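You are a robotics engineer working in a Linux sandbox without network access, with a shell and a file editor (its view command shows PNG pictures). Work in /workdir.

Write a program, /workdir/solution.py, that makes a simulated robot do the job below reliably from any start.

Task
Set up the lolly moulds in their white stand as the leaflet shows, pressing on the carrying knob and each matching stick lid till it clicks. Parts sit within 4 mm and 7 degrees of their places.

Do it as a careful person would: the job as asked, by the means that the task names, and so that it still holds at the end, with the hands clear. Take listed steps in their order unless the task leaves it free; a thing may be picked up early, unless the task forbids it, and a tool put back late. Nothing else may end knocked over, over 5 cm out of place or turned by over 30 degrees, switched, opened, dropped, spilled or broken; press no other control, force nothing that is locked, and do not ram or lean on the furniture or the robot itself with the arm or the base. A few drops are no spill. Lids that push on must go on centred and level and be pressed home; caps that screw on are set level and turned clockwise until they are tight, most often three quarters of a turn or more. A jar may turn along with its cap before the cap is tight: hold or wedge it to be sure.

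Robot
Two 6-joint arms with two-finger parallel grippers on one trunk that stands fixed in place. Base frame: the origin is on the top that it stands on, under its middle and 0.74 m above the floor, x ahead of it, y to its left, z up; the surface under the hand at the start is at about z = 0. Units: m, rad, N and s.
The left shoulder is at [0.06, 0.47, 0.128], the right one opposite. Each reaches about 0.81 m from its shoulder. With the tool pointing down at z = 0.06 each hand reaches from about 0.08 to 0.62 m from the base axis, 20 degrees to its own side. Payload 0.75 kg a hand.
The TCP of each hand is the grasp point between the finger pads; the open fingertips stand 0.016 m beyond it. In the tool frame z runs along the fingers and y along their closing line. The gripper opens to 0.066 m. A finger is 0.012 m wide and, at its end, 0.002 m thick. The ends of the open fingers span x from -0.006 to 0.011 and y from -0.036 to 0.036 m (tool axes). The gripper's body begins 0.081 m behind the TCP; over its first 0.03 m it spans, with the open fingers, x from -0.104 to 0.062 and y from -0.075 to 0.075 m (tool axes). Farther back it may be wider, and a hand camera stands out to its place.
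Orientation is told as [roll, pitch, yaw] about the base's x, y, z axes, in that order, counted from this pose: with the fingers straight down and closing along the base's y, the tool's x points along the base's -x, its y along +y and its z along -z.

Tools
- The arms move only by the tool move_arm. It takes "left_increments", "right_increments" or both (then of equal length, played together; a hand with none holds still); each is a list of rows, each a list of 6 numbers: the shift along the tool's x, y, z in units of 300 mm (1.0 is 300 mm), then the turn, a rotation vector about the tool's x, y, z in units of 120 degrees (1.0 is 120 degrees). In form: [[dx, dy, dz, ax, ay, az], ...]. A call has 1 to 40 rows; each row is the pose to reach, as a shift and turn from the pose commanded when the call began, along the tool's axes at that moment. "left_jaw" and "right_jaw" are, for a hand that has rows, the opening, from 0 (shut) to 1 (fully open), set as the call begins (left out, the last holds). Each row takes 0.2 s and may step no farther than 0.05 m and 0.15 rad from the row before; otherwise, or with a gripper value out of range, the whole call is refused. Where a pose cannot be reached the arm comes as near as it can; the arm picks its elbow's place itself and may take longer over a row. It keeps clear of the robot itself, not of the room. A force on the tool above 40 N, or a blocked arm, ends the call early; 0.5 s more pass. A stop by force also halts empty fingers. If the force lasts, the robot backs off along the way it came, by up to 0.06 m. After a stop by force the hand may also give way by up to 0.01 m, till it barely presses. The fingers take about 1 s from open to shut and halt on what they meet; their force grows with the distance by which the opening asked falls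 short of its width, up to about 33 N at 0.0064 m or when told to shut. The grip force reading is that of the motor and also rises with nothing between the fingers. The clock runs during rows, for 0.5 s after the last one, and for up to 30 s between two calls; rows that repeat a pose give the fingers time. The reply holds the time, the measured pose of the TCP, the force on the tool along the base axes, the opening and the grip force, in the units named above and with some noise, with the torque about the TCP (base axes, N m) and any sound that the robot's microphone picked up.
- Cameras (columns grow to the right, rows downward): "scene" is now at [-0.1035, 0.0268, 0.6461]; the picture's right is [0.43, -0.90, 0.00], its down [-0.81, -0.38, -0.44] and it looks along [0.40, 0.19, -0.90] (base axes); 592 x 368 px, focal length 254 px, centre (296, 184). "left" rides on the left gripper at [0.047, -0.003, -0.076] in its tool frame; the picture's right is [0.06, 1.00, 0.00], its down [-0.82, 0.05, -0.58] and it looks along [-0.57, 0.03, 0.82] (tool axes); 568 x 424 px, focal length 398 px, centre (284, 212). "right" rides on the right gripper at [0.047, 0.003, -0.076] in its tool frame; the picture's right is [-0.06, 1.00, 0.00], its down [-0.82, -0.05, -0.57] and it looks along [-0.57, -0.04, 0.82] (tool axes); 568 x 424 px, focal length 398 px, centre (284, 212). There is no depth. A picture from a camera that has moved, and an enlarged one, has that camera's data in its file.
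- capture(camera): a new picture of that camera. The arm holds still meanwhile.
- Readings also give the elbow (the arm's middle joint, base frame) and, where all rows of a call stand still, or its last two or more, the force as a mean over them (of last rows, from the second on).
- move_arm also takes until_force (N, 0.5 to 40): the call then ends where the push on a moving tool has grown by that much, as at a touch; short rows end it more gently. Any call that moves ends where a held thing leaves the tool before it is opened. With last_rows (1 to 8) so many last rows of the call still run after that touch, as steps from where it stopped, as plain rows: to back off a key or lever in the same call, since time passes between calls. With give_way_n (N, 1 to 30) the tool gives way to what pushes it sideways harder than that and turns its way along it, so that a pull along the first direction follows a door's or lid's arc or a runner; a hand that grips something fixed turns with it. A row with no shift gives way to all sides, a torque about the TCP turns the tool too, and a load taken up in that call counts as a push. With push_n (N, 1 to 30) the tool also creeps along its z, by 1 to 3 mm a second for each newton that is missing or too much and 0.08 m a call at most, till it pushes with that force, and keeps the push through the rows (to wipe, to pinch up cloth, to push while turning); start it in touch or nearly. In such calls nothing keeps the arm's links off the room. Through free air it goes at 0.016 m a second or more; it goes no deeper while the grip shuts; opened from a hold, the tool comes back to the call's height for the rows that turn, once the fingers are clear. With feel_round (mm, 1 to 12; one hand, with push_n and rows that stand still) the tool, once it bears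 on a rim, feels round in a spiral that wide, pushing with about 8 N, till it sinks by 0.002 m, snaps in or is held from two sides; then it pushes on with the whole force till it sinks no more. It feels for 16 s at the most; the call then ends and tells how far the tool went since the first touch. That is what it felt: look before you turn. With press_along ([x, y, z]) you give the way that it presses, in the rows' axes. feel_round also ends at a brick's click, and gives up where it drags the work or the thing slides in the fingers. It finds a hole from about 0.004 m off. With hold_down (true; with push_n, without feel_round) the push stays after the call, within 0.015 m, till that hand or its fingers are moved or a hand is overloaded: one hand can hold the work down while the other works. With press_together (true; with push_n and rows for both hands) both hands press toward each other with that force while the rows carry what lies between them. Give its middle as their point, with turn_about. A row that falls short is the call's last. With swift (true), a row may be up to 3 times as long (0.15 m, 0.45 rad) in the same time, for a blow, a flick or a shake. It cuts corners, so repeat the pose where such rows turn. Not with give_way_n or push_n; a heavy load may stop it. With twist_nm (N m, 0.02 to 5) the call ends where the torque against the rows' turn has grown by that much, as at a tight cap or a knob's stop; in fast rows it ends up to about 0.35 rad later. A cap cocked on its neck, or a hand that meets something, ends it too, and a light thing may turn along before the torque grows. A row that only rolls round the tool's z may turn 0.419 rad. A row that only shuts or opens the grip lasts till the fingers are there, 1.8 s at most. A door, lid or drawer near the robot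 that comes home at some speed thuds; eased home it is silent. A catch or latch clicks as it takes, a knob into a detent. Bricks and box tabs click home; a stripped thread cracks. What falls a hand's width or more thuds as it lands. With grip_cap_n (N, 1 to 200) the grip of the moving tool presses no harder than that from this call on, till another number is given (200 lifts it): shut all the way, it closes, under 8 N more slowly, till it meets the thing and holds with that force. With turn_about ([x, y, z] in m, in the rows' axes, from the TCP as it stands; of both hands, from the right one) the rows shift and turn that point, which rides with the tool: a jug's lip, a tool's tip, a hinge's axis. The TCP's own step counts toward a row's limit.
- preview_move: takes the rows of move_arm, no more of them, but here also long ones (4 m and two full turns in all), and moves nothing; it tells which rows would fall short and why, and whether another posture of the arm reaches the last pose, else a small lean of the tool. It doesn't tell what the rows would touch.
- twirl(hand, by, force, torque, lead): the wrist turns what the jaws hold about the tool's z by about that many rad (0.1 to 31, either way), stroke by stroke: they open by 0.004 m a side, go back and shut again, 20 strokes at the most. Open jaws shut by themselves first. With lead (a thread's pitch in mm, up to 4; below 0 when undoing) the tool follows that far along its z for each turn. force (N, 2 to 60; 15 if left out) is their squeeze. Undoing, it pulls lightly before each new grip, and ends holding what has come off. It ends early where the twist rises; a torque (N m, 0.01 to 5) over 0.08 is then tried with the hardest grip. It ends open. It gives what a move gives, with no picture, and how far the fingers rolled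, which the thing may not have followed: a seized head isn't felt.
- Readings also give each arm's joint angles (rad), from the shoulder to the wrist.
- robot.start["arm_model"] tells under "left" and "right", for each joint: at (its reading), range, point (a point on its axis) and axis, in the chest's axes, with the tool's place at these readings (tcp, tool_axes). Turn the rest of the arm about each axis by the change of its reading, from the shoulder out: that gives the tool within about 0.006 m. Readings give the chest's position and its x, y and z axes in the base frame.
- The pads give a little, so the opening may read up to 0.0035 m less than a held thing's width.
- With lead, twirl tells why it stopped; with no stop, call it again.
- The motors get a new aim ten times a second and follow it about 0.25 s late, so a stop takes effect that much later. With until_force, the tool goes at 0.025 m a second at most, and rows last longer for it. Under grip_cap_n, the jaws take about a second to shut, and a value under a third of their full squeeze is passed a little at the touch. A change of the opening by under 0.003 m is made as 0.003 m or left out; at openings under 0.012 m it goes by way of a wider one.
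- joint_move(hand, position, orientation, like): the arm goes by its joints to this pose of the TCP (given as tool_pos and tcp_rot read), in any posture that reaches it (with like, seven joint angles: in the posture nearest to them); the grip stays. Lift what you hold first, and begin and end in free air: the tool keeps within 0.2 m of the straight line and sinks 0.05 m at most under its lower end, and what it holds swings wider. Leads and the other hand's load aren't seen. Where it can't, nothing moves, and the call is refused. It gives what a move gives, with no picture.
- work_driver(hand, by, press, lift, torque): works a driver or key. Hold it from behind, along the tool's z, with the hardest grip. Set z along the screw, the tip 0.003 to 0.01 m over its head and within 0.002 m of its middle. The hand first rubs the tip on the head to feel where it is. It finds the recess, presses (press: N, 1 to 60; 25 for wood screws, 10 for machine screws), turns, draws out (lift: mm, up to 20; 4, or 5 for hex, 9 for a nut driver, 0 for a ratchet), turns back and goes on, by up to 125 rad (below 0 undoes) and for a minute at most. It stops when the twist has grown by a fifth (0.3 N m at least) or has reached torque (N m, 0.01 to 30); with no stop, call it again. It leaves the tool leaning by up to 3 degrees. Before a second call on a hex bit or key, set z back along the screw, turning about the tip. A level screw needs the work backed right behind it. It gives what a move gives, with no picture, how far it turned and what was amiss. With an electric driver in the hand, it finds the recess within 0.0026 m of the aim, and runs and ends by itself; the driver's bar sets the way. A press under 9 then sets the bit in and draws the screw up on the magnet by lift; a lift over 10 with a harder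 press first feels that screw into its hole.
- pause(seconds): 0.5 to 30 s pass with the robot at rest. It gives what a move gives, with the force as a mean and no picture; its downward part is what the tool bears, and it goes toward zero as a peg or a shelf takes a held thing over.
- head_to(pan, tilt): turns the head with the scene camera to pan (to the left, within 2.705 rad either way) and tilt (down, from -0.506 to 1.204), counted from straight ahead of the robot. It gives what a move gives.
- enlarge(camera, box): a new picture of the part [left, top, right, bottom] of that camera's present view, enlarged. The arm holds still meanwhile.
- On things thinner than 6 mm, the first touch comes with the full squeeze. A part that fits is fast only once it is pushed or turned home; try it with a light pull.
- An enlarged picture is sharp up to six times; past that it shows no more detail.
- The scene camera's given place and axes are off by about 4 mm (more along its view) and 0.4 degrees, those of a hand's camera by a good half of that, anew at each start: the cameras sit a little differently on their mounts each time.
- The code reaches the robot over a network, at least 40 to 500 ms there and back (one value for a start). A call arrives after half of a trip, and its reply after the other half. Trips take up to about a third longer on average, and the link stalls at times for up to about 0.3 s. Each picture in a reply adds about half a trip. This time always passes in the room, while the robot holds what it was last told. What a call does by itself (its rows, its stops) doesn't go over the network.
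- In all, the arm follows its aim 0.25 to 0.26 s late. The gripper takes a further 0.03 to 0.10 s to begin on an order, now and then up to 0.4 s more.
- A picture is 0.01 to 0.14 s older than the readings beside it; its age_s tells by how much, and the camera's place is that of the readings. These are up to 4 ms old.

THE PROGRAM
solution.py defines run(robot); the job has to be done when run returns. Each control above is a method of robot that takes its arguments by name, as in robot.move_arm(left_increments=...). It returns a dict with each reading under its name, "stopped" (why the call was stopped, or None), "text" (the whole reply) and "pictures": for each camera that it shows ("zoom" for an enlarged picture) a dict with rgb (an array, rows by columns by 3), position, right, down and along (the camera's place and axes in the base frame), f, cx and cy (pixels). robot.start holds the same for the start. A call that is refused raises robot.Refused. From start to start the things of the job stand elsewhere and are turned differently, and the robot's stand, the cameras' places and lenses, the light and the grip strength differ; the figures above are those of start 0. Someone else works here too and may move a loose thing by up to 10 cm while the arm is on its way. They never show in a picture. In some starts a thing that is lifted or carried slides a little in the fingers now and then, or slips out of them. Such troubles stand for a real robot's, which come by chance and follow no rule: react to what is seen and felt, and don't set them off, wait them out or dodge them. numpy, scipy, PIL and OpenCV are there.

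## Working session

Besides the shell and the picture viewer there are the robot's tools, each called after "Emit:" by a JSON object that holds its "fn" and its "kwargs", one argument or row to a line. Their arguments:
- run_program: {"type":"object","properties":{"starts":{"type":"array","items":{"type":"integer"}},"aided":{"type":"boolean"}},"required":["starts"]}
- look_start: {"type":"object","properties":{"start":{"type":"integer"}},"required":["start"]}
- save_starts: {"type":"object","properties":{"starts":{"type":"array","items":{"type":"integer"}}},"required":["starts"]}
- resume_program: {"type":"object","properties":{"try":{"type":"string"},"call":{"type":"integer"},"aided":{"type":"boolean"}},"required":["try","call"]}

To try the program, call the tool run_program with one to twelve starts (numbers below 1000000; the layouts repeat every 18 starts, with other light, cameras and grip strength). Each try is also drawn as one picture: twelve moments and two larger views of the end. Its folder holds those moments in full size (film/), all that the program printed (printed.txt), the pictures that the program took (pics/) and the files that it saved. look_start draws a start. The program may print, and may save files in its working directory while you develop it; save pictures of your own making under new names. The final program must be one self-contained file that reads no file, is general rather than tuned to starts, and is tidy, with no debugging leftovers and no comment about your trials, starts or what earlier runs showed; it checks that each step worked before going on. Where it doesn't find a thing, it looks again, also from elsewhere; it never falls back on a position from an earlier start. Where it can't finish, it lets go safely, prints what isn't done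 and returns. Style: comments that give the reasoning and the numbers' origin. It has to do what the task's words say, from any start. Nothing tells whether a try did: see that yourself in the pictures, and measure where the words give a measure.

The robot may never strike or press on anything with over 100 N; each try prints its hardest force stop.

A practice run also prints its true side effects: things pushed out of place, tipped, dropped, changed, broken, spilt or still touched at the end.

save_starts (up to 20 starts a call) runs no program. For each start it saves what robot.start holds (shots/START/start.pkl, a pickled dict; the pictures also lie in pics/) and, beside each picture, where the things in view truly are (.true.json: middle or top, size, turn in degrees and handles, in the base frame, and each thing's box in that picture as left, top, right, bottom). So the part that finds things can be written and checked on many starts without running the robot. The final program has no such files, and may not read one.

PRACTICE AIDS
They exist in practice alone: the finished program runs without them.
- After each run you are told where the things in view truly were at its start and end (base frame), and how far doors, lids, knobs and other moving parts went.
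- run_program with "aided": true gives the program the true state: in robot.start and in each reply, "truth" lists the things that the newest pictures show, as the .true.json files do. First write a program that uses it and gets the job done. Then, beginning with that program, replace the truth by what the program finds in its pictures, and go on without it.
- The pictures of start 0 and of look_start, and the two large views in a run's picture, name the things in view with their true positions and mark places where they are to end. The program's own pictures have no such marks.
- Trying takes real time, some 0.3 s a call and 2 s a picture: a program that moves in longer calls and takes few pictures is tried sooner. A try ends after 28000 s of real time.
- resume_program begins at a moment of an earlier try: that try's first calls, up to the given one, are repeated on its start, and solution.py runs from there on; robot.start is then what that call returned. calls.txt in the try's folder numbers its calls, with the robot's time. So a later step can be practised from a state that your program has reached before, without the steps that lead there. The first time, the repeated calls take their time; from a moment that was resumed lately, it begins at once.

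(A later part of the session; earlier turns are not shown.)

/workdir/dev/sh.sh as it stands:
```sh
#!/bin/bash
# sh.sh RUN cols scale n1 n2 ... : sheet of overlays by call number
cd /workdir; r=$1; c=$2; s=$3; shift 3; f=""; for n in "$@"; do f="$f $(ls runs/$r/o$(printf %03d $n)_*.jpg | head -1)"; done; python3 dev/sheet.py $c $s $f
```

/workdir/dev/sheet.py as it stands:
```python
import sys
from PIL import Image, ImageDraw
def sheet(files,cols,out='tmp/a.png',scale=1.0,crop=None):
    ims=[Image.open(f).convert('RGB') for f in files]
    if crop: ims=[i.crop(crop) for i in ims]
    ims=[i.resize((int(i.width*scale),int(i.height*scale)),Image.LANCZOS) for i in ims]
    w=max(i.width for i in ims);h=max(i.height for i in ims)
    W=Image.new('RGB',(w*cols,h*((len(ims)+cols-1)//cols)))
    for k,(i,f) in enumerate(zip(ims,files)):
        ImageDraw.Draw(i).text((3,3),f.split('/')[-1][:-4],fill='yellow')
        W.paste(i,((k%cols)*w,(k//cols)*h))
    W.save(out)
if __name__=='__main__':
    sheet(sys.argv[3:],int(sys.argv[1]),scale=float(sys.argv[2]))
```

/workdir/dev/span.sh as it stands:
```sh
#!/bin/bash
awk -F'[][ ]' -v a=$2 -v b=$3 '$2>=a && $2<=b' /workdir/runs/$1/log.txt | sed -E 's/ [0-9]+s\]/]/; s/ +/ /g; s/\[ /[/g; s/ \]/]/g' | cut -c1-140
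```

Emit:
{"fn": "run_program", "kwargs": {
  "starts": [79,73,86,74,71,72,75,76,77,78,80,82]
}}

```text
start 79: the program ran to its end; ended at 1183 s after 856 calls; force stops 0; side effects: none; picture: runs/030_start79/film.png
truly, at the start (base frame, m): lolly stand middle [0.353, 0.22, 0.032], turned -90.0 degrees; pink lolly mould middle [0.208, 0.301, 0.043], turned -91.0 degrees; yellow lolly mould middle [0.192, 0.239, 0.043], turned -123.0 degrees; teal lolly mould middle [0.352, 0.535, 0.043], turned -75.0 degrees; teal lolly mould middle [0.349, 0.364, 0.043], turned -174.0 degrees; yellow lolly mould middle [0.421, 0.44, 0.043], turned -59.0 degrees; pink lolly mould middle [0.204, 0.417, 0.043], turned -107.0 degrees; pink stick lid middle [0.419, -0.117, 0.017], turned 41.0 degrees; yellow stick lid middle [0.485, 0.202, 0.017], turned -70.0 degrees; teal stick lid middle [0.166, -0.059, 0.017], turned 9.0 degrees; teal stick lid middle [0.273, 0.1, 0.017], turned 109.0 degrees; yellow stick lid middle [0.419, -0.044, 0.017], turned -157.0 degrees; pink stick lid middle [0.189, 0.148, 0.017], turned -127.0 degrees; carrying knob middle [0.236, -0.074, 0.013], turned -70.0 degrees; press base middle [0.353, -0.5, 0.02], turned -90.0 degrees; guide post middle [0.413, -0.302, 0.099], turned -90.0 degrees
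truly, at the end (base frame, m): lolly stand middle [0.355, 0.204, 0.032], turned -87.0 degrees; pink lolly mould middle [0.31, 0.252, 0.049], turned -86.0 degrees; yellow lolly mould middle [0.311, 0.201, 0.049], turned 93.0 degrees; teal lolly mould middle [0.395, 0.256, 0.049], turned -87.0 degrees; teal lolly mould middle [0.315, 0.152, 0.049], turned -86.0 degrees; yellow lolly mould middle [0.398, 0.207, 0.049], turned -86.0 degrees; pink lolly mould middle [0.4, 0.157, 0.049], turned -86.0 degrees; pink stick lid middle [0.4, 0.157, 0.085], turned 94.0 degrees; yellow stick lid middle [0.311, 0.201, 0.085], turned -86.0 degrees; teal stick lid middle [0.395, 0.256, 0.085], turned 94.0 degrees; teal stick lid middle [0.315, 0.152, 0.085], turned 94.0 degrees; yellow stick lid middle [0.398, 0.207, 0.085], turned -87.0 degrees; pink stick lid middle [0.31, 0.252, 0.085], turned 94.0 degrees; carrying knob middle [0.355, 0.204, 0.102], turned -63.0 degrees; guide post middle [0.413, -0.302, 0.099], turned -90.0 degrees; press base middle [0.353, -0.5, 0.02], turned -90.0 degrees
The knob, the six moulds and their lids are in place.

start 73: the program ran to its end; ended at 1263 s after 784 calls; force stops 0; side effects: none; picture: runs/030_start73/film.png
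truly, at the start (base frame, m): lolly stand middle [0.233, -0.045, 0.032], turned 91.0 degrees; pink lolly mould middle [0.227, 0.086, 0.043], turned -73.0 degrees; yellow lolly mould middle [0.102, -0.037, 0.043], turned 3.0 degrees; teal lolly mould middle [0.309, 0.101, 0.043], turned 170.0 degrees; teal lolly mould middle [0.021, 0.22, 0.043], turned -143.0 degrees; yellow lolly mould middle [0.394, 0.095, 0.043], turned 100.0 degrees; pink lolly mould middle [0.181, 0.224, 0.043], turned -81.0 degrees; pink stick lid middle [0.377, -0.321, 0.017], turned -113.0 degrees; yellow stick lid middle [0.301, -0.394, 0.017], turned 36.0 degrees; teal stick lid middle [0.134, -0.263, 0.017], turned 10.0 degrees; teal stick lid middle [0.106, -0.111, 0.017], turned -127.0 degrees; yellow stick lid middle [0.22, -0.305, 0.017], turned 23.0 degrees; pink stick lid middle [0.383, -0.125, 0.017], turned 166.0 degrees; carrying knob middle [0.084, -0.188, 0.014], turned 41.0 degrees; drying holder middle [0.289, -0.199, 0.035], turned -87.0 degrees; lolly set leaflet middle [0.579, 0.07, 0.133], turned -92.0 degrees
truly, at the end (base frame, m): lolly stand middle [0.228, -0.025, 0.032], turned 94.0 degrees; pink lolly mould middle [0.273, -0.072, 0.049], turned 93.0 degrees; yellow lolly mould middle [0.271, -0.022, 0.049], turned 93.0 degrees; teal lolly mould middle [0.268, 0.028, 0.049], turned -85.0 degrees; teal lolly mould middle [0.189, -0.079, 0.049], turned 94.0 degrees; yellow lolly mould middle [0.184, -0.028, 0.049], turned 94.0 degrees; pink lolly mould middle [0.181, 0.022, 0.049], turned 94.0 degrees; pink stick lid middle [0.181, 0.022, 0.085], turned 94.0 degrees; yellow stick lid middle [0.184, -0.028, 0.085], turned -87.0 degrees; teal stick lid middle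 [0.189, -0.079, 0.085], turned 94.0 degrees; teal stick lid middle [0.268, 0.028, 0.085], turned 95.0 degrees; yellow stick lid middle [0.271, -0.022, 0.085], turned 93.0 degrees; pink stick lid middle [0.273, -0.072, 0.085], turned -87.0 degrees; carrying knob middle [0.228, -0.025, 0.102], turned 135.0 degrees; guide post middle [0.359, -0.463, 0.099], turned -87.0 degrees; guide post middle [0.363, -0.527, 0.099], turned -87.0 degrees
The knob, the six moulds and their lids are in place.

start 86: the program ran to its end; ended at 2838 s after 1901 calls; force stops 0; side effects: none; picture: runs/030_start86/film.png
truly, at the start (base frame, m): lolly stand middle [0.215, 0.151, 0.032], turned -27.0 degrees; pink lolly mould middle [0.364, 0.306, 0.043], turned -97.0 degrees; yellow lolly mould middle [0.438, 0.407, 0.043], turned -149.0 degrees; teal lolly mould middle [0.364, 0.227, 0.043], turned 2.0 degrees; teal lolly mould middle [0.636, 0.431, 0.043], turned -171.0 degrees; yellow lolly mould middle [0.375, 0.365, 0.043], turned -166.0 degrees; pink lolly mould middle [0.369, 0.122, 0.043], turned -36.0 degrees; pink stick lid middle [0.168, -0.004, 0.017], turned 130.0 degrees; yellow stick lid middle [0.461, 0.054, 0.017], turned 23.0 degrees; teal stick lid middle [0.282, -0.088, 0.015], turned 128.0 degrees; teal stick lid middle [0.231, -0.131, 0.017], turned -13.0 degrees; yellow stick lid middle [0.387, 0.061, 0.017], turned 96.0 degrees; pink stick lid middle [0.423, -0.142, 0.017], turned 167.0 degrees; carrying knob middle [0.493, -0.186, 0.014], turned -174.0 degrees; drying holder middle [0.35, -0.024, 0.035], turned -89.0 degrees; guide post middle [0.413, -0.288, 0.099], turned -90.0 degrees
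truly, at the end (base frame, m): lolly stand middle [0.199, 0.157, 0.032], turned -27.0 degrees; pink lolly mould middle [0.264, 0.174, 0.049], turned -27.0 degrees; yellow lolly mould middle [0.219, 0.196, 0.049], turned 153.0 degrees; teal lolly mould middle [0.173, 0.219, 0.049], turned -27.0 degrees; yellow lolly mould middle [0.179, 0.118, 0.049], turned 153.0 degrees; pink lolly mould middle [0.135, 0.141, 0.049], turned 153.0 degrees; pink stick lid middle [0.123, -0.16, 0.022], turned -19.0 degrees; yellow stick lid middle [0.461, 0.054, 0.017], turned 23.0 degrees; teal stick lid middle [0.282, -0.088, 0.015], turned 128.0 degrees; teal stick lid middle [0.213, 0.101, 0.085], turned -26.0 degrees; yellow stick lid middle [0.179, 0.118, 0.085], turned -27.0 degrees; pink stick lid middle [0.135, 0.141, 0.085], turned -27.0 degrees; carrying knob middle [0.199, 0.157, 0.102], turned -26.0 degrees; drying holder middle [0.35, -0.024, 0.035], turned -89.0 degrees; drip tray middle [0.283, -0.3, 0.012], turned -90.0 degrees; guide post middle [0.413, -0.352, 0.099], turned -90.0 degrees
Traceback (most recent call last):
  File "solution.py", line 2056, in panorama
    tiles = [[self.enlarged((left, top, left + w, top + h)) for left in (0, w)] for top in (0, h)]
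              ~~~~~~~~~~~~~^^^^^^^^^^^^^^^^^^^^^^^^^^^^^^^^
  File "solution.py", line 2051, in enlarged
    return self.robot.enlarge(camera="scene", box=[int(edge) for edge in box])["pictures"]["zoom"]
           ~~~~~~~~~~~~~~~~~~^^^^^^^^^^^^^^^^^^^^^^^^^^^^^^^^^^^^^^^^^^^^^^^^^
  File "solution.py", line 2563, in g
    if _st['calls'] > 1900: raise RuntimeError('dev bound')
                            ^^^^^^^^^^^^^^^^^^^^^^^^^^^^^^^
RuntimeError: dev bound

start 74: the program ran to its end; ended at 1225 s after 894 calls; force stops 0; side effects: none; picture: runs/030_start74/film.png
truly, at the start (base frame, m): lolly stand middle [0.135, 0.212, 0.032], turned -83.0 degrees; pink lolly mould middle [0.346, 0.308, 0.043], turned 100.0 degrees; yellow lolly mould middle [0.195, 0.399, 0.043], turned 96.0 degrees; teal lolly mould middle [0.302, 0.37, 0.043], turned 78.0 degrees; teal lolly mould middle [0.3, 0.464, 0.043], turned -54.0 degrees; yellow lolly mould middle [0.29, 0.538, 0.043], turned 20.0 degrees; pink lolly mould middle [0.274, 0.223, 0.043], turned 54.0 degrees; pink stick lid middle [0.411, -0.082, 0.017], turned 123.0 degrees; yellow stick lid middle [0.329, -0.089, 0.017], turned -180.0 degrees; teal stick lid middle [0.133, 0.032, 0.017], turned 52.0 degrees; teal stick lid middle [0.409, 0.11, 0.017], turned 43.0 degrees; yellow stick lid middle [0.392, 0.186, 0.017], turned -142.0 degrees; pink stick lid middle [0.187, -0.11, 0.017], turned -36.0 degrees; carrying knob middle [0.337, 0.107, 0.013], turned 108.0 degrees; pressing board middle [0.423, -0.5, 0.021], turned -90.0 degrees; guide post middle [0.363, -0.302, 0.099], turned -90.0 degrees
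truly, at the end (base frame, m): lolly stand middle [0.145, 0.193, 0.032], turned -83.0 degrees; pink lolly mould middle [0.098, 0.237, 0.049], turned -84.0 degrees; yellow lolly mould middle [0.189, 0.197, 0.049], turned -83.0 degrees; teal lolly mould middle [0.182, 0.248, 0.049], turned 97.0 degrees; teal lolly mould middle [0.108, 0.138, 0.049], turned -83.0 degrees; yellow lolly mould middle [0.102, 0.187, 0.049], turned 96.0 degrees; pink lolly mould middle [0.193, 0.149, 0.049], turned 97.0 degrees; pink stick lid middle [0.098, 0.237, 0.085], turned -84.0 degrees; yellow stick lid middle [0.189, 0.197, 0.085], turned -83.0 degrees; teal stick lid middle [0.182, 0.248, 0.085], turned 97.0 degrees; teal stick lid middle [0.108, 0.138, 0.085], turned 96.0 degrees; yellow stick lid middle [0.102, 0.187, 0.085], turned 96.0 degrees; pink stick lid middle [0.193, 0.149, 0.085], turned 97.0 degrees; carrying knob middle [0.145, 0.193, 0.102], turned 1.0 degrees; guide post middle [0.363, -0.302, 0.099], turned -90.0 degrees; guide post middle [0.363, -0.238, 0.099], turned -90.0 degrees
The knob, the six moulds and their lids are in place.

start 71: the program ran to its end; ended at 1173 s after 868 calls; force stops 0; side effects: none; picture: runs/030_start71/film.png
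truly, at the start (base frame, m): lolly stand middle [0.39, 0.099, 0.032], turned 88.0 degrees; pink lolly mould middle [0.37, 0.405, 0.043], turned -93.0 degrees; yellow lolly mould middle [0.144, 0.227, 0.043], turned -159.0 degrees; teal lolly mould middle [0.174, 0.378, 0.043], turned -119.0 degrees; teal lolly mould middle [0.261, 0.262, 0.043], turned -115.0 degrees; yellow lolly mould middle [0.465, 0.382, 0.043], turned -98.0 degrees; pink lolly mould middle [0.344, 0.252, 0.043], turned -8.0 degrees; pink stick lid middle [0.264, -0.201, 0.017], turned 104.0 degrees; yellow stick lid middle [0.47, -0.14, 0.015], turned 121.0 degrees; teal stick lid middle [0.161, -0.117, 0.017], turned -67.0 degrees; teal stick lid middle [0.395, -0.155, 0.017], turned -103.0 degrees; yellow stick lid middle [0.23, 0.183, 0.017], turned 133.0 degrees; pink stick lid middle [0.159, 0.028, 0.017], turned 143.0 degrees; carrying knob middle [0.4, -0.215, 0.013], turned -58.0 degrees; guide post middle [0.413, -0.402, 0.099], turned -90.0 degrees; guide post middle [0.413, -0.338, 0.099], turned -90.0 degrees
truly, at the end (base frame, m): lolly stand middle [0.394, 0.101, 0.032], turned 85.0 degrees; pink lolly mould middle [0.355, 0.154, 0.049], turned 85.0 degrees; yellow lolly mould middle [0.35, 0.104, 0.049], turned -95.0 degrees; teal lolly mould middle [0.347, 0.056, 0.049], turned 85.0 degrees; teal lolly mould middle [0.44, 0.148, 0.049], turned -95.0 degrees; yellow lolly mould middle [0.437, 0.097, 0.049], turned 85.0 degrees; pink lolly mould middle [0.432, 0.048, 0.049], turned 86.0 degrees; pink stick lid middle [0.432, 0.048, 0.085], turned 86.0 degrees; yellow stick lid middle [0.437, 0.097, 0.085], turned -94.0 degrees; teal stick lid middle [0.44, 0.148, 0.085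], turned -95.0 degrees; teal stick lid middle [0.347, 0.056, 0.085], turned 85.0 degrees; yellow stick lid middle [0.35, 0.104, 0.085], turned 85.0 degrees; pink stick lid middle [0.355, 0.154, 0.085], turned 86.0 degrees; carrying knob middle [0.394, 0.101, 0.102], turned -103.0 degrees; guide post middle [0.413, -0.402, 0.099], turned -90.0 degrees; guide post middle [0.413, -0.338, 0.099], turned -90.0 degrees
The knob, the six moulds and their lids are in place.

start 72: the program ran to its end; ended at 1232 s after 839 calls; force stops 0; side effects: none; picture: runs/030_start72/film.png
truly, at the start (base frame, m): lolly stand middle [0.334, 0.222, 0.032], turned 6.0 degrees; pink lolly mould middle [0.338, 0.54, 0.043], turned -83.0 degrees; yellow lolly mould middle [0.323, 0.397, 0.043], turned 54.0 degrees; teal lolly mould middle [0.295, 0.339, 0.043], turned -85.0 degrees; teal lolly mould middle [0.465, 0.232, 0.043], turned -152.0 degrees; yellow lolly mould middle [0.212, 0.367, 0.043], turned -15.0 degrees; pink lolly mould middle [0.426, 0.44, 0.043], turned -177.0 degrees; pink stick lid middle [0.288, -0.14, 0.017], turned 86.0 degrees; yellow stick lid middle [0.418, -0.113, 0.017], turned -66.0 degrees; teal stick lid middle [0.157, 0.021, 0.017], turned -58.0 degrees; teal stick lid middle [0.228, -0.061, 0.017], turned -132.0 degrees; yellow stick lid middle [0.327, 0.09, 0.015], turned -74.0 degrees; pink stick lid middle [0.191, 0.124, 0.017], turned -107.0 degrees; carrying knob middle [0.453, 0.098, 0.014], turned -172.0 degrees; press base middle [0.353, -0.5, 0.02], turned -90.0 degrees; guide post middle [0.413, -0.302, 0.099], turned -90.0 degrees
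truly, at the end (base frame, m): lolly stand middle [0.325, 0.233, 0.032], turned 4.0 degrees; pink lolly mould middle [0.279, 0.188, 0.049], turned -176.0 degrees; yellow lolly mould middle [0.322, 0.277, 0.049], turned 4.0 degrees; teal lolly mould middle [0.273, 0.273, 0.049], turned -176.0 degrees; teal lolly mould middle [0.378, 0.194, 0.049], turned -176.0 degrees; yellow lolly mould middle [0.327, 0.19, 0.049], turned -176.0 degrees; pink lolly mould middle [0.373, 0.28, 0.049], turned -176.0 degrees; pink stick lid middle [0.373, 0.28, 0.085], turned -176.0 degrees; yellow stick lid middle [0.327, 0.19, 0.085], turned 4.0 degrees; teal stick lid middle [0.378, 0.194, 0.085], turned 5.0 degrees; teal stick lid middle [0.273, 0.273, 0.085], turned 4.0 degrees; yellow stick lid middle [0.322, 0.277, 0.085], turned -176.0 degrees; pink stick lid middle [0.279, 0.188, 0.085], turned -176.0 degrees; carrying knob middle [0.325, 0.233, 0.102], turned 107.0 degrees; guide post middle [0.413, -0.302, 0.099], turned -90.0 degrees; press base middle [0.353, -0.5, 0.02], turned -90.0 degrees
The knob, the six moulds and their lids are in place.

start 75: the program ran to its end; ended at 1474 s after 920 calls; force stops 0; side effects: none; picture: runs/030_start75/film.png
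truly, at the start (base frame, m): lolly stand middle [0.284, -0.014, 0.032], turned -82.0 degrees; pink lolly mould middle [0.246, 0.22, 0.043], turned 75.0 degrees; yellow lolly mould middle [0.411, 0.056, 0.043], turned 5.0 degrees; teal lolly mould middle [0.127, -0.009, 0.043], turned 36.0 degrees; teal lolly mould middle [0.307, 0.408, 0.043], turned 57.0 degrees; yellow lolly mould middle [0.426, 0.213, 0.043], turned 45.0 degrees; pink lolly mould middle [0.06, 0.277, 0.043], turned 164.0 degrees; pink stick lid middle [0.112, -0.072, 0.017], turned 88.0 degrees; yellow stick lid middle [0.164, -0.153, 0.017], turned -104.0 degrees; teal stick lid middle [0.262, -0.143, 0.017], turned 145.0 degrees; teal stick lid middle [0.279, -0.284, 0.017], turned -79.0 degrees; yellow stick lid middle [0.375, -0.291, 0.017], turned -36.0 degrees; pink stick lid middle [0.103, -0.173, 0.017], turned -61.0 degrees; carrying knob middle [0.144, -0.268, 0.014], turned -158.0 degrees; drying holder middle [0.315, -0.201, 0.035], turned -82.0 degrees; lolly set leaflet middle [0.579, 0.034, 0.133], turned -89.0 degrees
truly, at the end (base frame, m): lolly stand middle [0.278, -0.021, 0.032], turned -85.0 degrees; pink lolly mould middle [0.325, -0.067, 0.049], turned 95.0 degrees; yellow lolly mould middle [0.234, -0.025, 0.049], turned 95.0 degrees; teal lolly mould middle [0.315, 0.033, 0.049], turned 95.0 degrees; teal lolly mould middle [0.238, -0.074, 0.049], turned 94.0 degrees; yellow lolly mould middle [0.32, -0.016, 0.049], turned -85.0 degrees; pink lolly mould middle [0.23, 0.024, 0.049], turned 95.0 degrees; pink stick lid middle [0.325, -0.067, 0.085], turned -85.0 degrees; yellow stick lid middle [0.32, -0.016, 0.085], turned -85.0 degrees; teal stick lid middle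 [0.238, -0.074, 0.085], turned -86.0 degrees; teal stick lid middle [0.315, 0.033, 0.085], turned -85.0 degrees; yellow stick lid middle [0.234, -0.025, 0.085], turned 95.0 degrees; pink stick lid middle [0.23, 0.024, 0.085], turned -85.0 degrees; carrying knob middle [0.278, -0.021, 0.102], turned 92.0 degrees; guide post middle [0.363, -0.438, 0.099], turned -90.0 degrees; guide post middle [0.363, -0.502, 0.099], turned -90.0 degrees
The knob, the six moulds and their lids are in place.

start 76: the program ran to its end; ended at 1489 s after 803 calls; force stops 0; side effects: none; picture: runs/030_start76/film.png
truly, at the start (base frame, m): lolly stand middle [0.353, 0.17, 0.032], turned -90.0 degrees; pink lolly mould middle [0.576, 0.46, 0.043], turned 113.0 degrees; yellow lolly mould middle [0.413, 0.314, 0.043], turned 80.0 degrees; teal lolly mould middle [0.228, 0.27, 0.043], turned -42.0 degrees; teal lolly mould middle [0.263, 0.375, 0.043], turned 161.0 degrees; yellow lolly mould middle [0.405, 0.452, 0.043], turned -107.0 degrees; pink lolly mould middle [0.227, 0.477, 0.043], turned -66.0 degrees; pink stick lid middle [0.212, -0.135, 0.017], turned -161.0 degrees; yellow stick lid middle [0.226, 0.123, 0.017], turned 122.0 degrees; teal stick lid middle [0.476, 0.178, 0.017], turned -75.0 degrees; teal stick lid middle [0.49, 0.066, 0.017], turned 52.0 degrees; yellow stick lid middle [0.153, -0.029, 0.017], turned -104.0 degrees; pink stick lid middle [0.571, -0.144, 0.017], turned -12.0 degrees; carrying knob middle [0.47, -0.195, 0.014], turned -138.0 degrees; guide post middle [0.413, -0.352, 0.099], turned -90.0 degrees; press base middle [0.353, -0.55, 0.02], turned -90.0 degrees
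truly, at the end (base frame, m): lolly stand middle [0.353, 0.181, 0.032], turned -93.0 degrees; pink lolly mould middle [0.311, 0.233, 0.049], turned 87.0 degrees; yellow lolly mould middle [0.395, 0.179, 0.049], turned -93.0 degrees; teal lolly mould middle [0.307, 0.133, 0.049], turned 88.0 degrees; teal lolly mould middle [0.398, 0.23, 0.049], turned 87.0 degrees; yellow lolly mould middle [0.31, 0.184, 0.049], turned -93.0 degrees; pink lolly mould middle [0.393, 0.129, 0.049], turned -93.0 degrees; pink stick lid middle [0.393, 0.129, 0.085], turned 87.0 degrees; yellow stick lid middle [0.31, 0.184, 0.085], turned -92.0 degrees; teal stick lid middle [0.398, 0.23, 0.085], turned -93.0 degrees; teal stick lid middle [0.307, 0.133, 0.085], turned 88.0 degrees; yellow stick lid middle [0.395, 0.179, 0.085], turned -92.0 degrees; pink stick lid middle [0.311, 0.233, 0.085], turned 87.0 degrees; carrying knob middle [0.353, 0.181, 0.102], turned -34.0 degrees; guide post middle [0.413, -0.352, 0.099], turned -90.0 degrees; guide post middle [0.413, -0.288, 0.099], turned -90.0 degrees
The knob, the six moulds and their lids are in place.

start 77: the program ran to its end; ended at 1270 s after 782 calls; force stops 0; side effects: none; picture: runs/030_start77/film.png
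truly, at the start (base frame, m): lolly stand middle [0.375, 0.169, 0.032], turned 152.0 degrees; pink lolly mould middle [0.574, 0.428, 0.043], turned -10.0 degrees; yellow lolly mould middle [0.395, 0.43, 0.043], turned 71.0 degrees; teal lolly mould middle [0.398, 0.336, 0.043], turned 28.0 degrees; teal lolly mould middle [0.236, 0.414, 0.043], turned -58.0 degrees; yellow lolly mould middle [0.224, 0.259, 0.043], turned 86.0 degrees; pink lolly mould middle [0.324, 0.346, 0.043], turned 105.0 degrees; pink stick lid middle [0.33, -0.105, 0.017], turned -89.0 degrees; yellow stick lid middle [0.146, 0.038, 0.017], turned 148.0 degrees; teal stick lid middle [0.428, -0.177, 0.017], turned 122.0 degrees; teal stick lid middle [0.48, -0.112, 0.017], turned 39.0 degrees; yellow stick lid middle [0.174, -0.083, 0.017], turned 65.0 degrees; pink stick lid middle [0.312, -0.205, 0.017], turned 83.0 degrees; carrying knob middle [0.259, -0.112, 0.014], turned -28.0 degrees; drying holder middle [0.35, -0.038, 0.035], turned -91.0 degrees; guide post middle [0.413, -0.288, 0.099], turned -90.0 degrees
truly, at the end (base frame, m): lolly stand middle [0.361, 0.172, 0.032], turned 153.0 degrees; pink lolly mould middle [0.425, 0.187, 0.049], turned -27.0 degrees; yellow lolly mould middle [0.342, 0.133, 0.049], turned 153.0 degrees; teal lolly mould middle [0.386, 0.11, 0.049], turned -27.0 degrees; teal lolly mould middle [0.336, 0.232, 0.049], turned -27.0 degrees; yellow lolly mould middle [0.379, 0.21, 0.049], turned -27.0 degrees; pink lolly mould middle [0.297, 0.156, 0.049], turned -28.0 degrees; pink stick lid middle [0.425, 0.187, 0.085], turned 152.0 degrees; yellow stick lid middle [0.342, 0.133, 0.085], turned -27.0 degrees; teal stick lid middle [0.386, 0.11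, 0.085], turned -26.0 degrees; teal stick lid middle [0.336, 0.232, 0.085], turned 152.0 degrees; yellow stick lid middle [0.379, 0.21, 0.085], turned 154.0 degrees; pink stick lid middle [0.297, 0.156, 0.085], turned -28.0 degrees; carrying knob middle [0.361, 0.172, 0.102], turned -104.0 degrees; guide post middle [0.413, -0.352, 0.099], turned -90.0 degrees; guide post middle [0.413, -0.288, 0.099], turned -90.0 degrees
The knob, the six moulds and their lids are in place.

start 78: the program ran to its end; ended at 1916 s after 1128 calls; force stops 0; side effects: none; picture: runs/030_start78/film.png
truly, at the start (base frame, m): lolly stand middle [0.352, 0.037, 0.032], turned -37.0 degrees; pink lolly mould middle [0.461, 0.306, 0.043], turned 113.0 degrees; yellow lolly mould middle [0.319, 0.326, 0.043], turned 87.0 degrees; teal lolly mould middle [0.179, 0.261, 0.043], turned -146.0 degrees; teal lolly mould middle [0.251, 0.271, 0.043], turned -98.0 degrees; yellow lolly mould middle [0.176, 0.097, 0.043], turned -153.0 degrees; pink lolly mould middle [0.288, 0.202, 0.043], turned -45.0 degrees; pink stick lid middle [0.201, -0.101, 0.017], turned 95.0 degrees; yellow stick lid middle [0.285, -0.299, 0.017], turned 150.0 degrees; teal stick lid middle [0.137, -0.151, 0.017], turned 98.0 degrees; teal stick lid middle [0.429, -0.271, 0.017], turned -9.0 degrees; yellow stick lid middle [0.216, -0.279, 0.017], turned 45.0 degrees; pink stick lid middle [0.33, -0.17, 0.064], turned 0.0 degrees; carrying knob middle [0.14, 0.0, 0.014], turned 8.0 degrees; drying holder middle [0.308, -0.17, 0.035], turned -90.0 degrees; lolly set leaflet middle [0.577, 0.02, 0.133], turned -90.0 degrees
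truly, at the end (base frame, m): lolly stand middle [0.382, 0.016, 0.032], turned -45.0 degrees; pink lolly mould middle [0.315, 0.021, 0.049], turned -45.0 degrees; yellow lolly mould middle [0.413, 0.047, 0.049], turned -45.0 degrees; teal lolly mould middle [0.386, -0.05, 0.049], turned 134.0 degrees; teal lolly mould middle [0.376, 0.082, 0.049], turned -45.0 degrees; yellow lolly mould middle [0.35, -0.014, 0.049], turned -45.0 degrees; pink lolly mould middle [0.448, 0.012, 0.049], turned 135.0 degrees; pink stick lid middle [0.448, 0.012, 0.085], turned 135.0 degrees; yellow stick lid middle [0.413, 0.047, 0.085], turned -45.0 degrees; teal stick lid middle [0.386, -0.05, 0.085], turned -46.0 degrees; teal stick lid middle [0.376, 0.082, 0.085], turned 135.0 degrees; yellow stick lid middle [0.35, -0.014, 0.085], turned 135.0 degrees; pink stick lid middle [0.315, 0.021, 0.085], turned 135.0 degrees; carrying knob middle [0.382, 0.016, 0.102], turned 75.0 degrees; guide post middle [0.363, -0.438, 0.099], turned -90.0 degrees; guide post middle [0.363, -0.502, 0.099], turned -90.0 degrees
The knob, the six moulds and their lids are in place.

start 80: the program ran to its end; ended at 1381 s after 824 calls; force stops 0; side effects: none; picture: runs/030_start80/film.png
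truly, at the start (base frame, m): lolly stand middle [0.32, 0.15, 0.032], turned -2.0 degrees; pink lolly mould middle [0.159, 0.363, 0.043], turned -18.0 degrees; yellow lolly mould middle [0.382, 0.365, 0.043], turned 77.0 degrees; teal lolly mould middle [0.326, 0.305, 0.043], turned 92.0 degrees; teal lolly mould middle [0.145, 0.133, 0.043], turned -94.0 degrees; yellow lolly mould middle [0.191, 0.221, 0.043], turned 92.0 degrees; pink lolly mould middle [0.115, -0.001, 0.043], turned 79.0 degrees; pink stick lid middle [0.093, 0.184, 0.017], turned -32.0 degrees; yellow stick lid middle [0.382, -0.177, 0.021], turned -124.0 degrees; teal stick lid middle [0.211, -0.194, 0.017], turned -18.0 degrees; teal stick lid middle [0.237, -0.032, 0.017], turned 16.0 degrees; yellow stick lid middle [0.305, -0.168, 0.022], turned -97.0 degrees; pink stick lid middle [0.063, -0.129, 0.017], turned 162.0 degrees; carrying knob middle [0.411, -0.283, 0.014], turned 123.0 degrees; drying holder middle [0.272, -0.124, 0.035], turned -91.0 degrees; lolly set leaflet middle [0.566, 0.055, 0.133], turned -88.0 degrees
truly, at the end (base frame, m): lolly stand middle [0.319, 0.141, 0.032], turned -1.0 degrees; pink lolly mould middle [0.369, 0.183, 0.049], turned -2.0 degrees; yellow lolly mould middle [0.321, 0.184, 0.049], turned -1.0 degrees; teal lolly mould middle [0.367, 0.097, 0.049], turned 179.0 degrees; teal lolly mould middle [0.27, 0.185, 0.049], turned 179.0 degrees; yellow lolly mould middle [0.318, 0.099, 0.049], turned 179.0 degrees; pink lolly mould middle [0.267, 0.099, 0.049], turned -1.0 degrees; pink stick lid middle [0.369, 0.183, 0.085], turned -2.0 degrees; yellow stick lid middle [0.318, 0.099, 0.085], turned -1.0 degrees; teal stick lid middle [0.27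, 0.185, 0.085], turned 179.0 degrees; teal stick lid middle [0.367, 0.097, 0.085], turned 0.0 degrees; yellow stick lid middle [0.321, 0.184, 0.085], turned -1.0 degrees; pink stick lid middle [0.267, 0.099, 0.085], turned 0.0 degrees; carrying knob middle [0.319, 0.141, 0.102], turned 90.0 degrees; guide post middle [0.363, -0.452, 0.099], turned -90.0 degrees; guide post middle [0.363, -0.388, 0.099], turned -90.0 degrees
The knob, the six moulds and their lids are in place.

start 82: the program ran to its end; ended at 1141 s after 880 calls; force stops 0; side effects: none; picture: runs/030_start82/film.png
truly, at the start (base frame, m): lolly stand middle [0.36, 0.091, 0.032], turned 153.0 degrees; pink lolly mould middle [0.202, 0.202, 0.043], turned 70.0 degrees; yellow lolly mould middle [0.198, 0.104, 0.043], turned -47.0 degrees; teal lolly mould middle [0.261, 0.288, 0.043], turned -36.0 degrees; teal lolly mould middle [0.557, 0.262, 0.043], turned -75.0 degrees; yellow lolly mould middle [0.329, 0.286, 0.043], turned -65.0 degrees; pink lolly mould middle [0.4, 0.275, 0.043], turned -34.0 degrees; pink stick lid middle [0.178, -0.246, 0.017], turned 159.0 degrees; yellow stick lid middle [0.411, -0.225, 0.017], turned 176.0 degrees; teal stick lid middle [0.137, -0.157, 0.017], turned -115.0 degrees; teal stick lid middle [0.456, -0.149, 0.017], turned -52.0 degrees; yellow stick lid middle [0.116, -0.043, 0.017], turned 106.0 degrees; pink stick lid middle [0.334, -0.11, 0.064], turned 20.0 degrees; carrying knob middle [0.296, -0.228, 0.014], turned 48.0 degrees; drying holder middle [0.314, -0.117, 0.035], turned -70.0 degrees; lolly set leaflet middle [0.632, -0.018, 0.133], turned -91.0 degrees
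truly, at the end (base frame, m): lolly stand middle [0.36, 0.086, 0.032], turned 151.0 degrees; pink lolly mould middle [0.426, 0.1, 0.049], turned -29.0 degrees; yellow lolly mould middle [0.34, 0.048, 0.049], turned 151.0 degrees; teal lolly mould middle [0.382, 0.024, 0.049], turned -29.0 degrees; teal lolly mould middle [0.338, 0.148, 0.049], turned 151.0 degrees; yellow lolly mould middle [0.381, 0.124, 0.049], turned 151.0 degrees; pink lolly mould middle [0.295, 0.072, 0.049], turned 151.0 degrees; pink stick lid middle [0.295, 0.072, 0.085], turned 151.0 degrees; yellow stick lid middle [0.34, 0.048, 0.085], turned 151.0 degrees; teal stick lid middle [0.338, 0.148, 0.085], turned -29.0 degrees; teal stick lid middle [0.382, 0.024, 0.085], turned 152.0 degrees; yellow stick lid middle [0.381, 0.124, 0.085], turned -29.0 degrees; pink stick lid middle [0.426, 0.1, 0.085], turned -29.0 degrees; carrying knob middle [0.36, 0.086, 0.102], turned -178.0 degrees; guide post middle [0.413, -0.452, 0.099], turned -90.0 degrees; guide post middle [0.413, -0.388, 0.099], turned -90.0 degrees
The knob, the six moulds and their lids are in place.
```

```bash
cd /workdir; python3 dev/summ.py 030_start86 | cut -c1-220 | head -150
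```

```text
== 030_start86 
25 wK piR taL puL .S in click21
86 tM piL puL .SR in
133 yM piL puL lost145:pink mould ,s ,SR in search195scene[(pinkmould,([359,258,13]))]
195 pM piL puL .sR in
243 pM piL !246:pink mould has been moved!
250 pM piL taR taL puL .sR in
333 yM piL puL ,sR in
378 tM piL lost382:yellow lid,pink lid taR taL puL .SR in search457scene[(yellowlid,([465,58,16])),(pinklid,([427,-138,16]))]
457 tL piR taL regain470[ 4.1 0.7 18.7] [11. 36.9 -4.8] !470:teal lid has slid! taL puL .S in click15
523 yL piL taR puRa30 ,S in click17
580 pL piR taL puL ,S in click19
643 pL piR taL puL !676:stick of the pink lid has met something! puL !686:stick of the pink lid has met something! puL !696:stick of the pink lid has met something! taR taL
730 LAY pink lid search739scene[(pinklid,([127,-156,23]))]
739 pL piL puLa29 !758:stick of the pink lid has met something! puLa29 !768:stick of the pink lid has met something! taR taL puL !806:stick of the pink lid has met something! puL !815:stick of the pink lid has met someth
818 LAY pink lid search826scene[(pinklid,([126,-158,23]))]
826 pL piL puLa44 !845:stick of the pink lid has met something! puLa45 !855:stick of the pink lid has met something! taR taL puLa30 !893:stick of the pink lid has met something! puLa31 !903:stick of the pink lid has met 
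906 LAY pink lid search914scene[(pinklid,([128,-151,23]))]
914 pL piR taL puLa30 !949:stick of the pink lid has met something! puLa31 !960:stick of the pink lid has met something! puLa32 !972:stick of the pink lid has met something! taR taL
1010 LAY pink lid search1019scene[(pinklid,([74,-150,17]))]
1019 pL piR taL puL !1051:stick of the pink lid has met something! puL !1060:stick of the pink lid has met something! puL !1069:stick of the pink lid has met something! taR taL
1101 LAY pink lid search1110scene[(pinklid,([114,-162,22]))]
1110 pL piL lost1112:pink lid !1112:pink lid isn't where it was! search1116scene[(pinklid,([120,-128,28]))]
1116 pL piR taL puL !1146:stick of the pink lid has met something! puL !1155:stick of the pink lid has met something! taR taL puL !1194:stick of the pink lid has met something!
1197 LAY pink lid search1205scene[(pinklid,([113,-180,16]))]
1205 pL piR taL puLa27 !1239:stick of the pink lid has met something! puLa30 !1248:stick of the pink lid has met something! puLa31 !1258:stick of the pink lid has met something! taR taL
1295 LAY pink lid search1304scene[(pinklid,([101,-179,14]))]
1304 pL piR !1307:pink lid has been moved!
1311 pL piR taL puLa30 !1343:stick of the pink lid has met something! puLa30 !1353:stick of the pink lid has met something! puLa30 !1363:stick of the pink lid has met something! taR taL
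1399 LAY pink lid search1408scene[(pinklid,([101,-176,17]))]
1408 pL piR !1411:pink lid has been moved!
1415 pL piR taL puL !1451:stick of the pink lid has met something! puL !1461:stick of the pink lid has met something! puLa7 !1470:stick of the pink lid has met something! taR taL
1503 LAY pink lid search1512scene[(pinklid,([100,-176,17]))]
1512 pL piR !1515:pink lid has been moved!
1519 pL piR taL puLa31 !1553:stick of the pink lid has met something! puLa29 !1563:stick of the pink lid has met something! puLa28 !1573:stick of the pink lid has met something! taR taL
1609 LAY pink lid search1618scene[(pinklid,([99,-175,16]))]
1618 pL piR taL puLa31 !1651:stick of the pink lid has met something! puLa31 !1660:stick of the pink lid has met something! puLa31 !1670:stick of the pink lid has met something! puLa31 !1680:stick of the pink lid has met
1697 LAY pink lid search1706scene[(pinklid,([130,-156,15]))]
1706 pL
```

View /workdir/runs/030_start86/film.png

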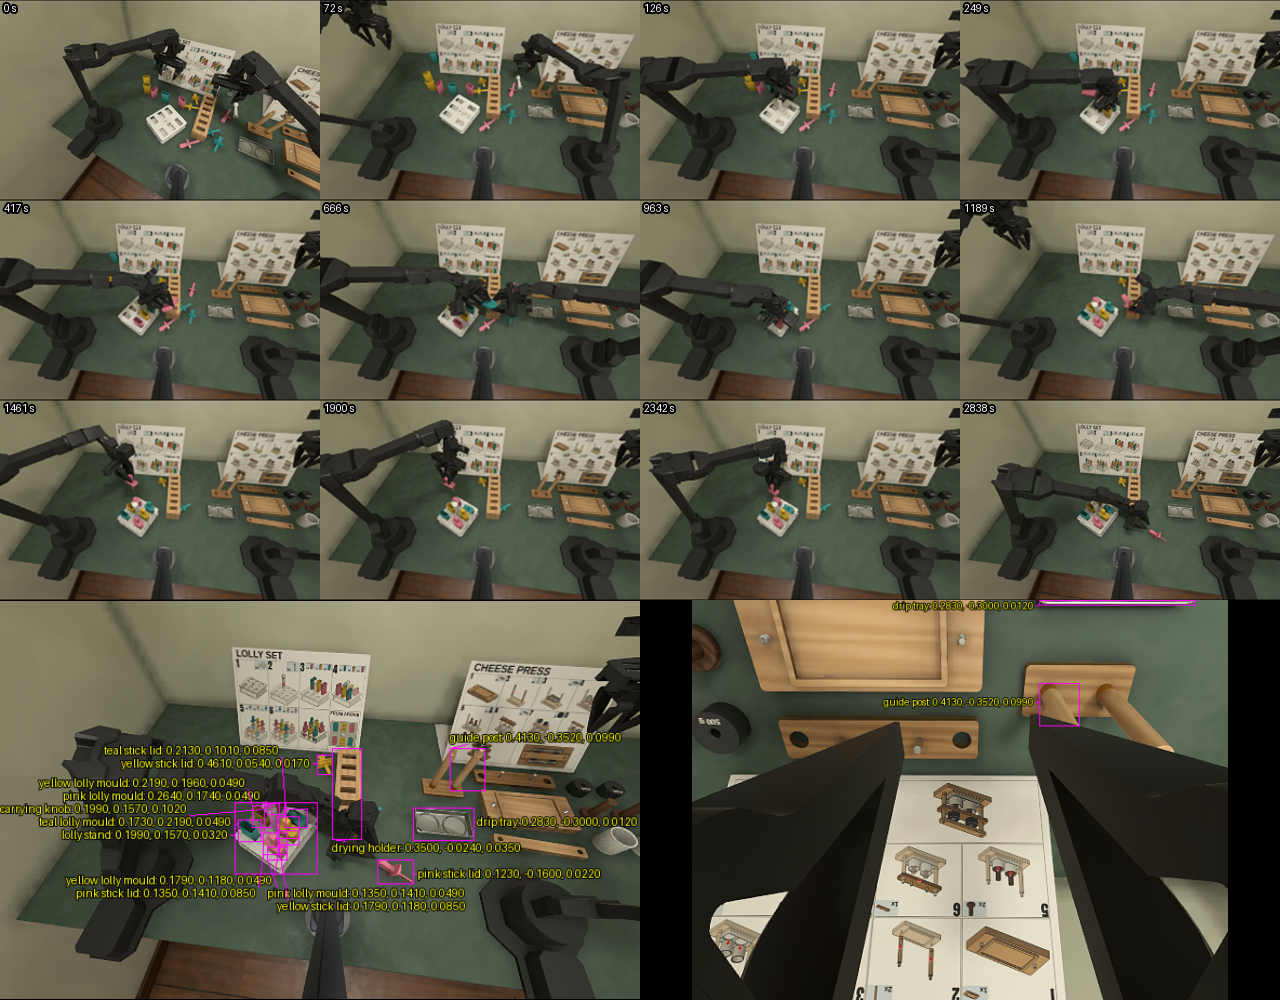

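```bash
cd /workdir; dev/span.sh 030_start86 664 700 | cut -c1-200; dev/span.sh 030_start86 750 770 | cut -c1-200; dev/sh.sh 030_start86 3 0.75 671 672 673 674 677 678
```

```text
[664] jaws r 0.066 -> 65.8
[665] mv r len 70 err [-1.4 2. -0.5] 0.6deg F [2.5 4.8 0.4]
[666] look left 2 pink lid: 0.99 [0.1 -0.1 -0.3][-0.5 0.8 -0.3]
[667] look right 7 S pink lid: 0.91 [-0.1 -0.1 -0.3][0.2 -0.8 0.3]
[667] pink lid puL(z16 w11 a0 c1.2) [198. -15. 175.]
[668] mv r len 426 err [2.2 0.4 0.7] 0.2deg F [-0.2 0.4 -2.4]
[669] mv l len 191 err [1.2 0.7 -0.9] 0.3deg F [4.5 -7.2 3.4]
[670] look left 8 S pink lid: 0.98 [-0. -0.1 0.1][0. 0. -0.1]
[671] mv l len 69 err [2.6 0.4 3.6] 0.7deg F [2. -2.6 2.3]
[672] look left 8 S pink lid: 0.95 MOVED [0.7 -0.1 5.3][0.2 0.7 -0.]
[673] look scene 8 S pink lid: 0.89 [-0.5 -0.2 1.9][0.1 1. 0.1]
[674] mv l len 4 err [-1.6 -1.6 -4.] 0.7deg F [2.3 -5.5 -0.1]
[675] mv l len 5 err [-0.3 0.3 -0.7] 0.4deg F [3.2 -5.2 0.2]
[676] mv l len 23 err [2.4 -1.2 12.] 1.3deg F [0.5 -0.8 17.]
[676] SETBACK the stick of the pink lid has met something
[677] jaws l 0 -> 10.8
[678] mv l len 12 err [-1.6 -0.8 -6.3] 0.8deg F [-1.7 2.1 -1.6]
[679] look left 7 S pink lid: 0.98 [0.2 -0. -0.2][0.2 0.5 -0.3]
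[679] pink lid puL(z23 w11 a2 c3.2) [259. 175. 150.]
[680] mv l len 77 err [-1.5 -1.6 -8.1] 1.1deg F [-0.4 -0.5 -4.8]
[681] look left 8 S pink lid: 0.99 [0.1 0. -0.1][-0. 0.2 -0.]
[682] mv l len 62 err [0.9 -0.4 -3.9] 0.3deg F [2.9 -6.8 1.3]
[683] look left 7 S pink lid: 0.97 [0. 0. -0.][0. 0.1 -0.]
[684] look scene 8 S pink lid: 0.86 [-0.1 -0.1 0.1][0. -0.5 0.1]
[685] mv l len 4 err [1.3 1.8 -1.4] 0.2deg F [1.8 -1.8 -4.5]
[686] mv l len 23 err [1.1 0.7 11.2] 0.9deg F [1.7 0.3 15.1]
[686] SETBACK the stick of the pink lid has met something
[687] jaws l 0 -> 10.8
[688] mv l len 13 err [-1.8 0.2 -3.8] 0.4deg F [-3.2 4.2 -3.1]
[689] look left 8 S pink lid: 0.97 [0.1 -0. -0.2][0.2 0.3 -0.1]
[689] pink lid puL(z23 w11 a2 c6.2) [259. 175. 153.]
[690] mv l len 73 err [-1.7 -1.2 -3.6] 0.5deg F [-0.7 -0.4 -4.]
[691] look left 8 S pink lid: 1.00 [0. 0. -0.][-0. 0.1 -0.1]
[692] mv l len 67 err [-1.2 1. -0.5] 0.3deg F [3. -6.4 1.4]
[693] look left 8 S pink lid: 0.98 [0. 0. 0.][-0. 0.1 -0.]
[694] look scene 9 S pink lid: 0.84 [-0.2 -0. 0.3][-0. -0.3 0.]
[696] mv l len 22 err [2.7 0.3 11.] 1.3deg F [0.3 0.4 20.3]
[696] SETBACK the stick of the pink lid has met something
[697] jaws l 0 -> 10.9
[698] mv l len 13 err [-0.3 -0.3 -8.] 0.7deg F [-4. 5.4 -3.3]
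[699] look left 7 S pink lid: 1.00 [0.2 -0.3 -0.3][0.7 0.4 -0.2]
[699] pink lid taR(z-27 w11 a90 c3.4) [261. 175. 149.]
[700] mv l len 164 err [-1.6 -1.8 -7.4] 0.5deg F [3.6 -7. 0.6]
[750] mv l len 90 err [0.4 -0.3 -1.4] 0.4deg F [2.3 -8.8 -2.3]
[751] look left 1 pink lid: 1.00 [1.3 -0.3 0.2][0.5 1. 0.]
[751] pink lid puL(z17 w11 a29 c2.6) [144. -99. 89.]
[752] mv l len 318 err [0.4 -0.5 0.2] 0.2deg F [4.5 -3.9 2.5]
[753] look left 8 S pink lid: 1.00 [0.1 -0. 0.1][0.1 0.1 0.]
[754] mv l len 69 err [-1.3 3.6 1.6] 0.2deg F [-0.1 -1.6 3.]
[755] look left 6 S pink lid: 1.00 [0. -0. 0.][0. 0.1 0.]
[756] look scene 8 S pink lid: 0.86 [-0.3 -0. 0.7][0. 0. 0.2]
[757] mv l len 5 err [-0.7 -0.3 -0.4] 0.2deg F [-4.5 3.9 -2.]
[758] mv l len 24 err [0.2 -5.5 10.6] 1.3deg F [0.5 1.3 16.3]
[758] SETBACK the stick of the pink lid has met something
[759] jaws l 0 -> 10.9
[760] mv l len 15 err [2.1 0.9 -7.9] 0.9deg F [-0.4 1.2 -3.9]
[761] look left 5 S pink lid: 1.00 [-0.5 0.1 -0.7][-0.1 -0.7 -0.1]
[761] pink lid puL(z17 w11 a29 c5.4) [264. 179. 148.]
[762] mv l len 78 err [1.8 -0.5 -11.] 1.1deg F [-0.7 0.7 -4.2]
[763] look left 8 S pink lid: 0.98 [0.1 0. -0.2][-0. -0.1 -0.1]
[764] mv l len 58 err [0.9 1.2 -0.7] 0.3deg F [0.2 -0.4 2.1]
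[765] look left 5 S pink lid: 1.00 [0. 0. -0.1][-0. -0. -0.1]
[766] look scene 9 S pink lid: 0.91 [-0. 0.1 0.3][-0.5 -1.9 -0.4]
[767] mv l len 2 err [-0.1 0.7 -1.] 0.5deg F [4.1 -4.9 0.9]
[768] mv l len 23 err [0.6 -3.4 10.5] 1.3deg F [0.5 2.4 14.4]
[768] SETBACK the stick of the pink lid has met something
[769] jaws l 0 -> 10.9
[770] mv l len 14 err [-0.1 0.9 -6.5] 0.7deg F [1.1 -0.2 -3.8]ls: cannot access 'runs/030_start86/o671_*.jpg': No such file or directory
ls: cannot access 'runs/030_start86/o674_*.jpg': No such file or directory
ls: cannot access 'runs/030_start86/o677_*.jpg': No such file or directory
ls: cannot access 'runs/030_start86/o678_*.jpg': No such file or directory
```

```bash
cd /workdir; dev/sh.sh 030_start86 3 0.75 670 672 673 679 755 756; cat dev/sh.sh
```

```text
#!/bin/bash
# sh.sh RUN cols scale n1 n2 ... : sheet of overlays by call number
cd /workdir; r=$1; c=$2; s=$3; shift 3; f=""; for n in "$@"; do f="$f $(ls runs/$r/o$(printf %03d $n)_*.jpg | head -1)"; done; python3 dev/sheet.py $c $s $f
```

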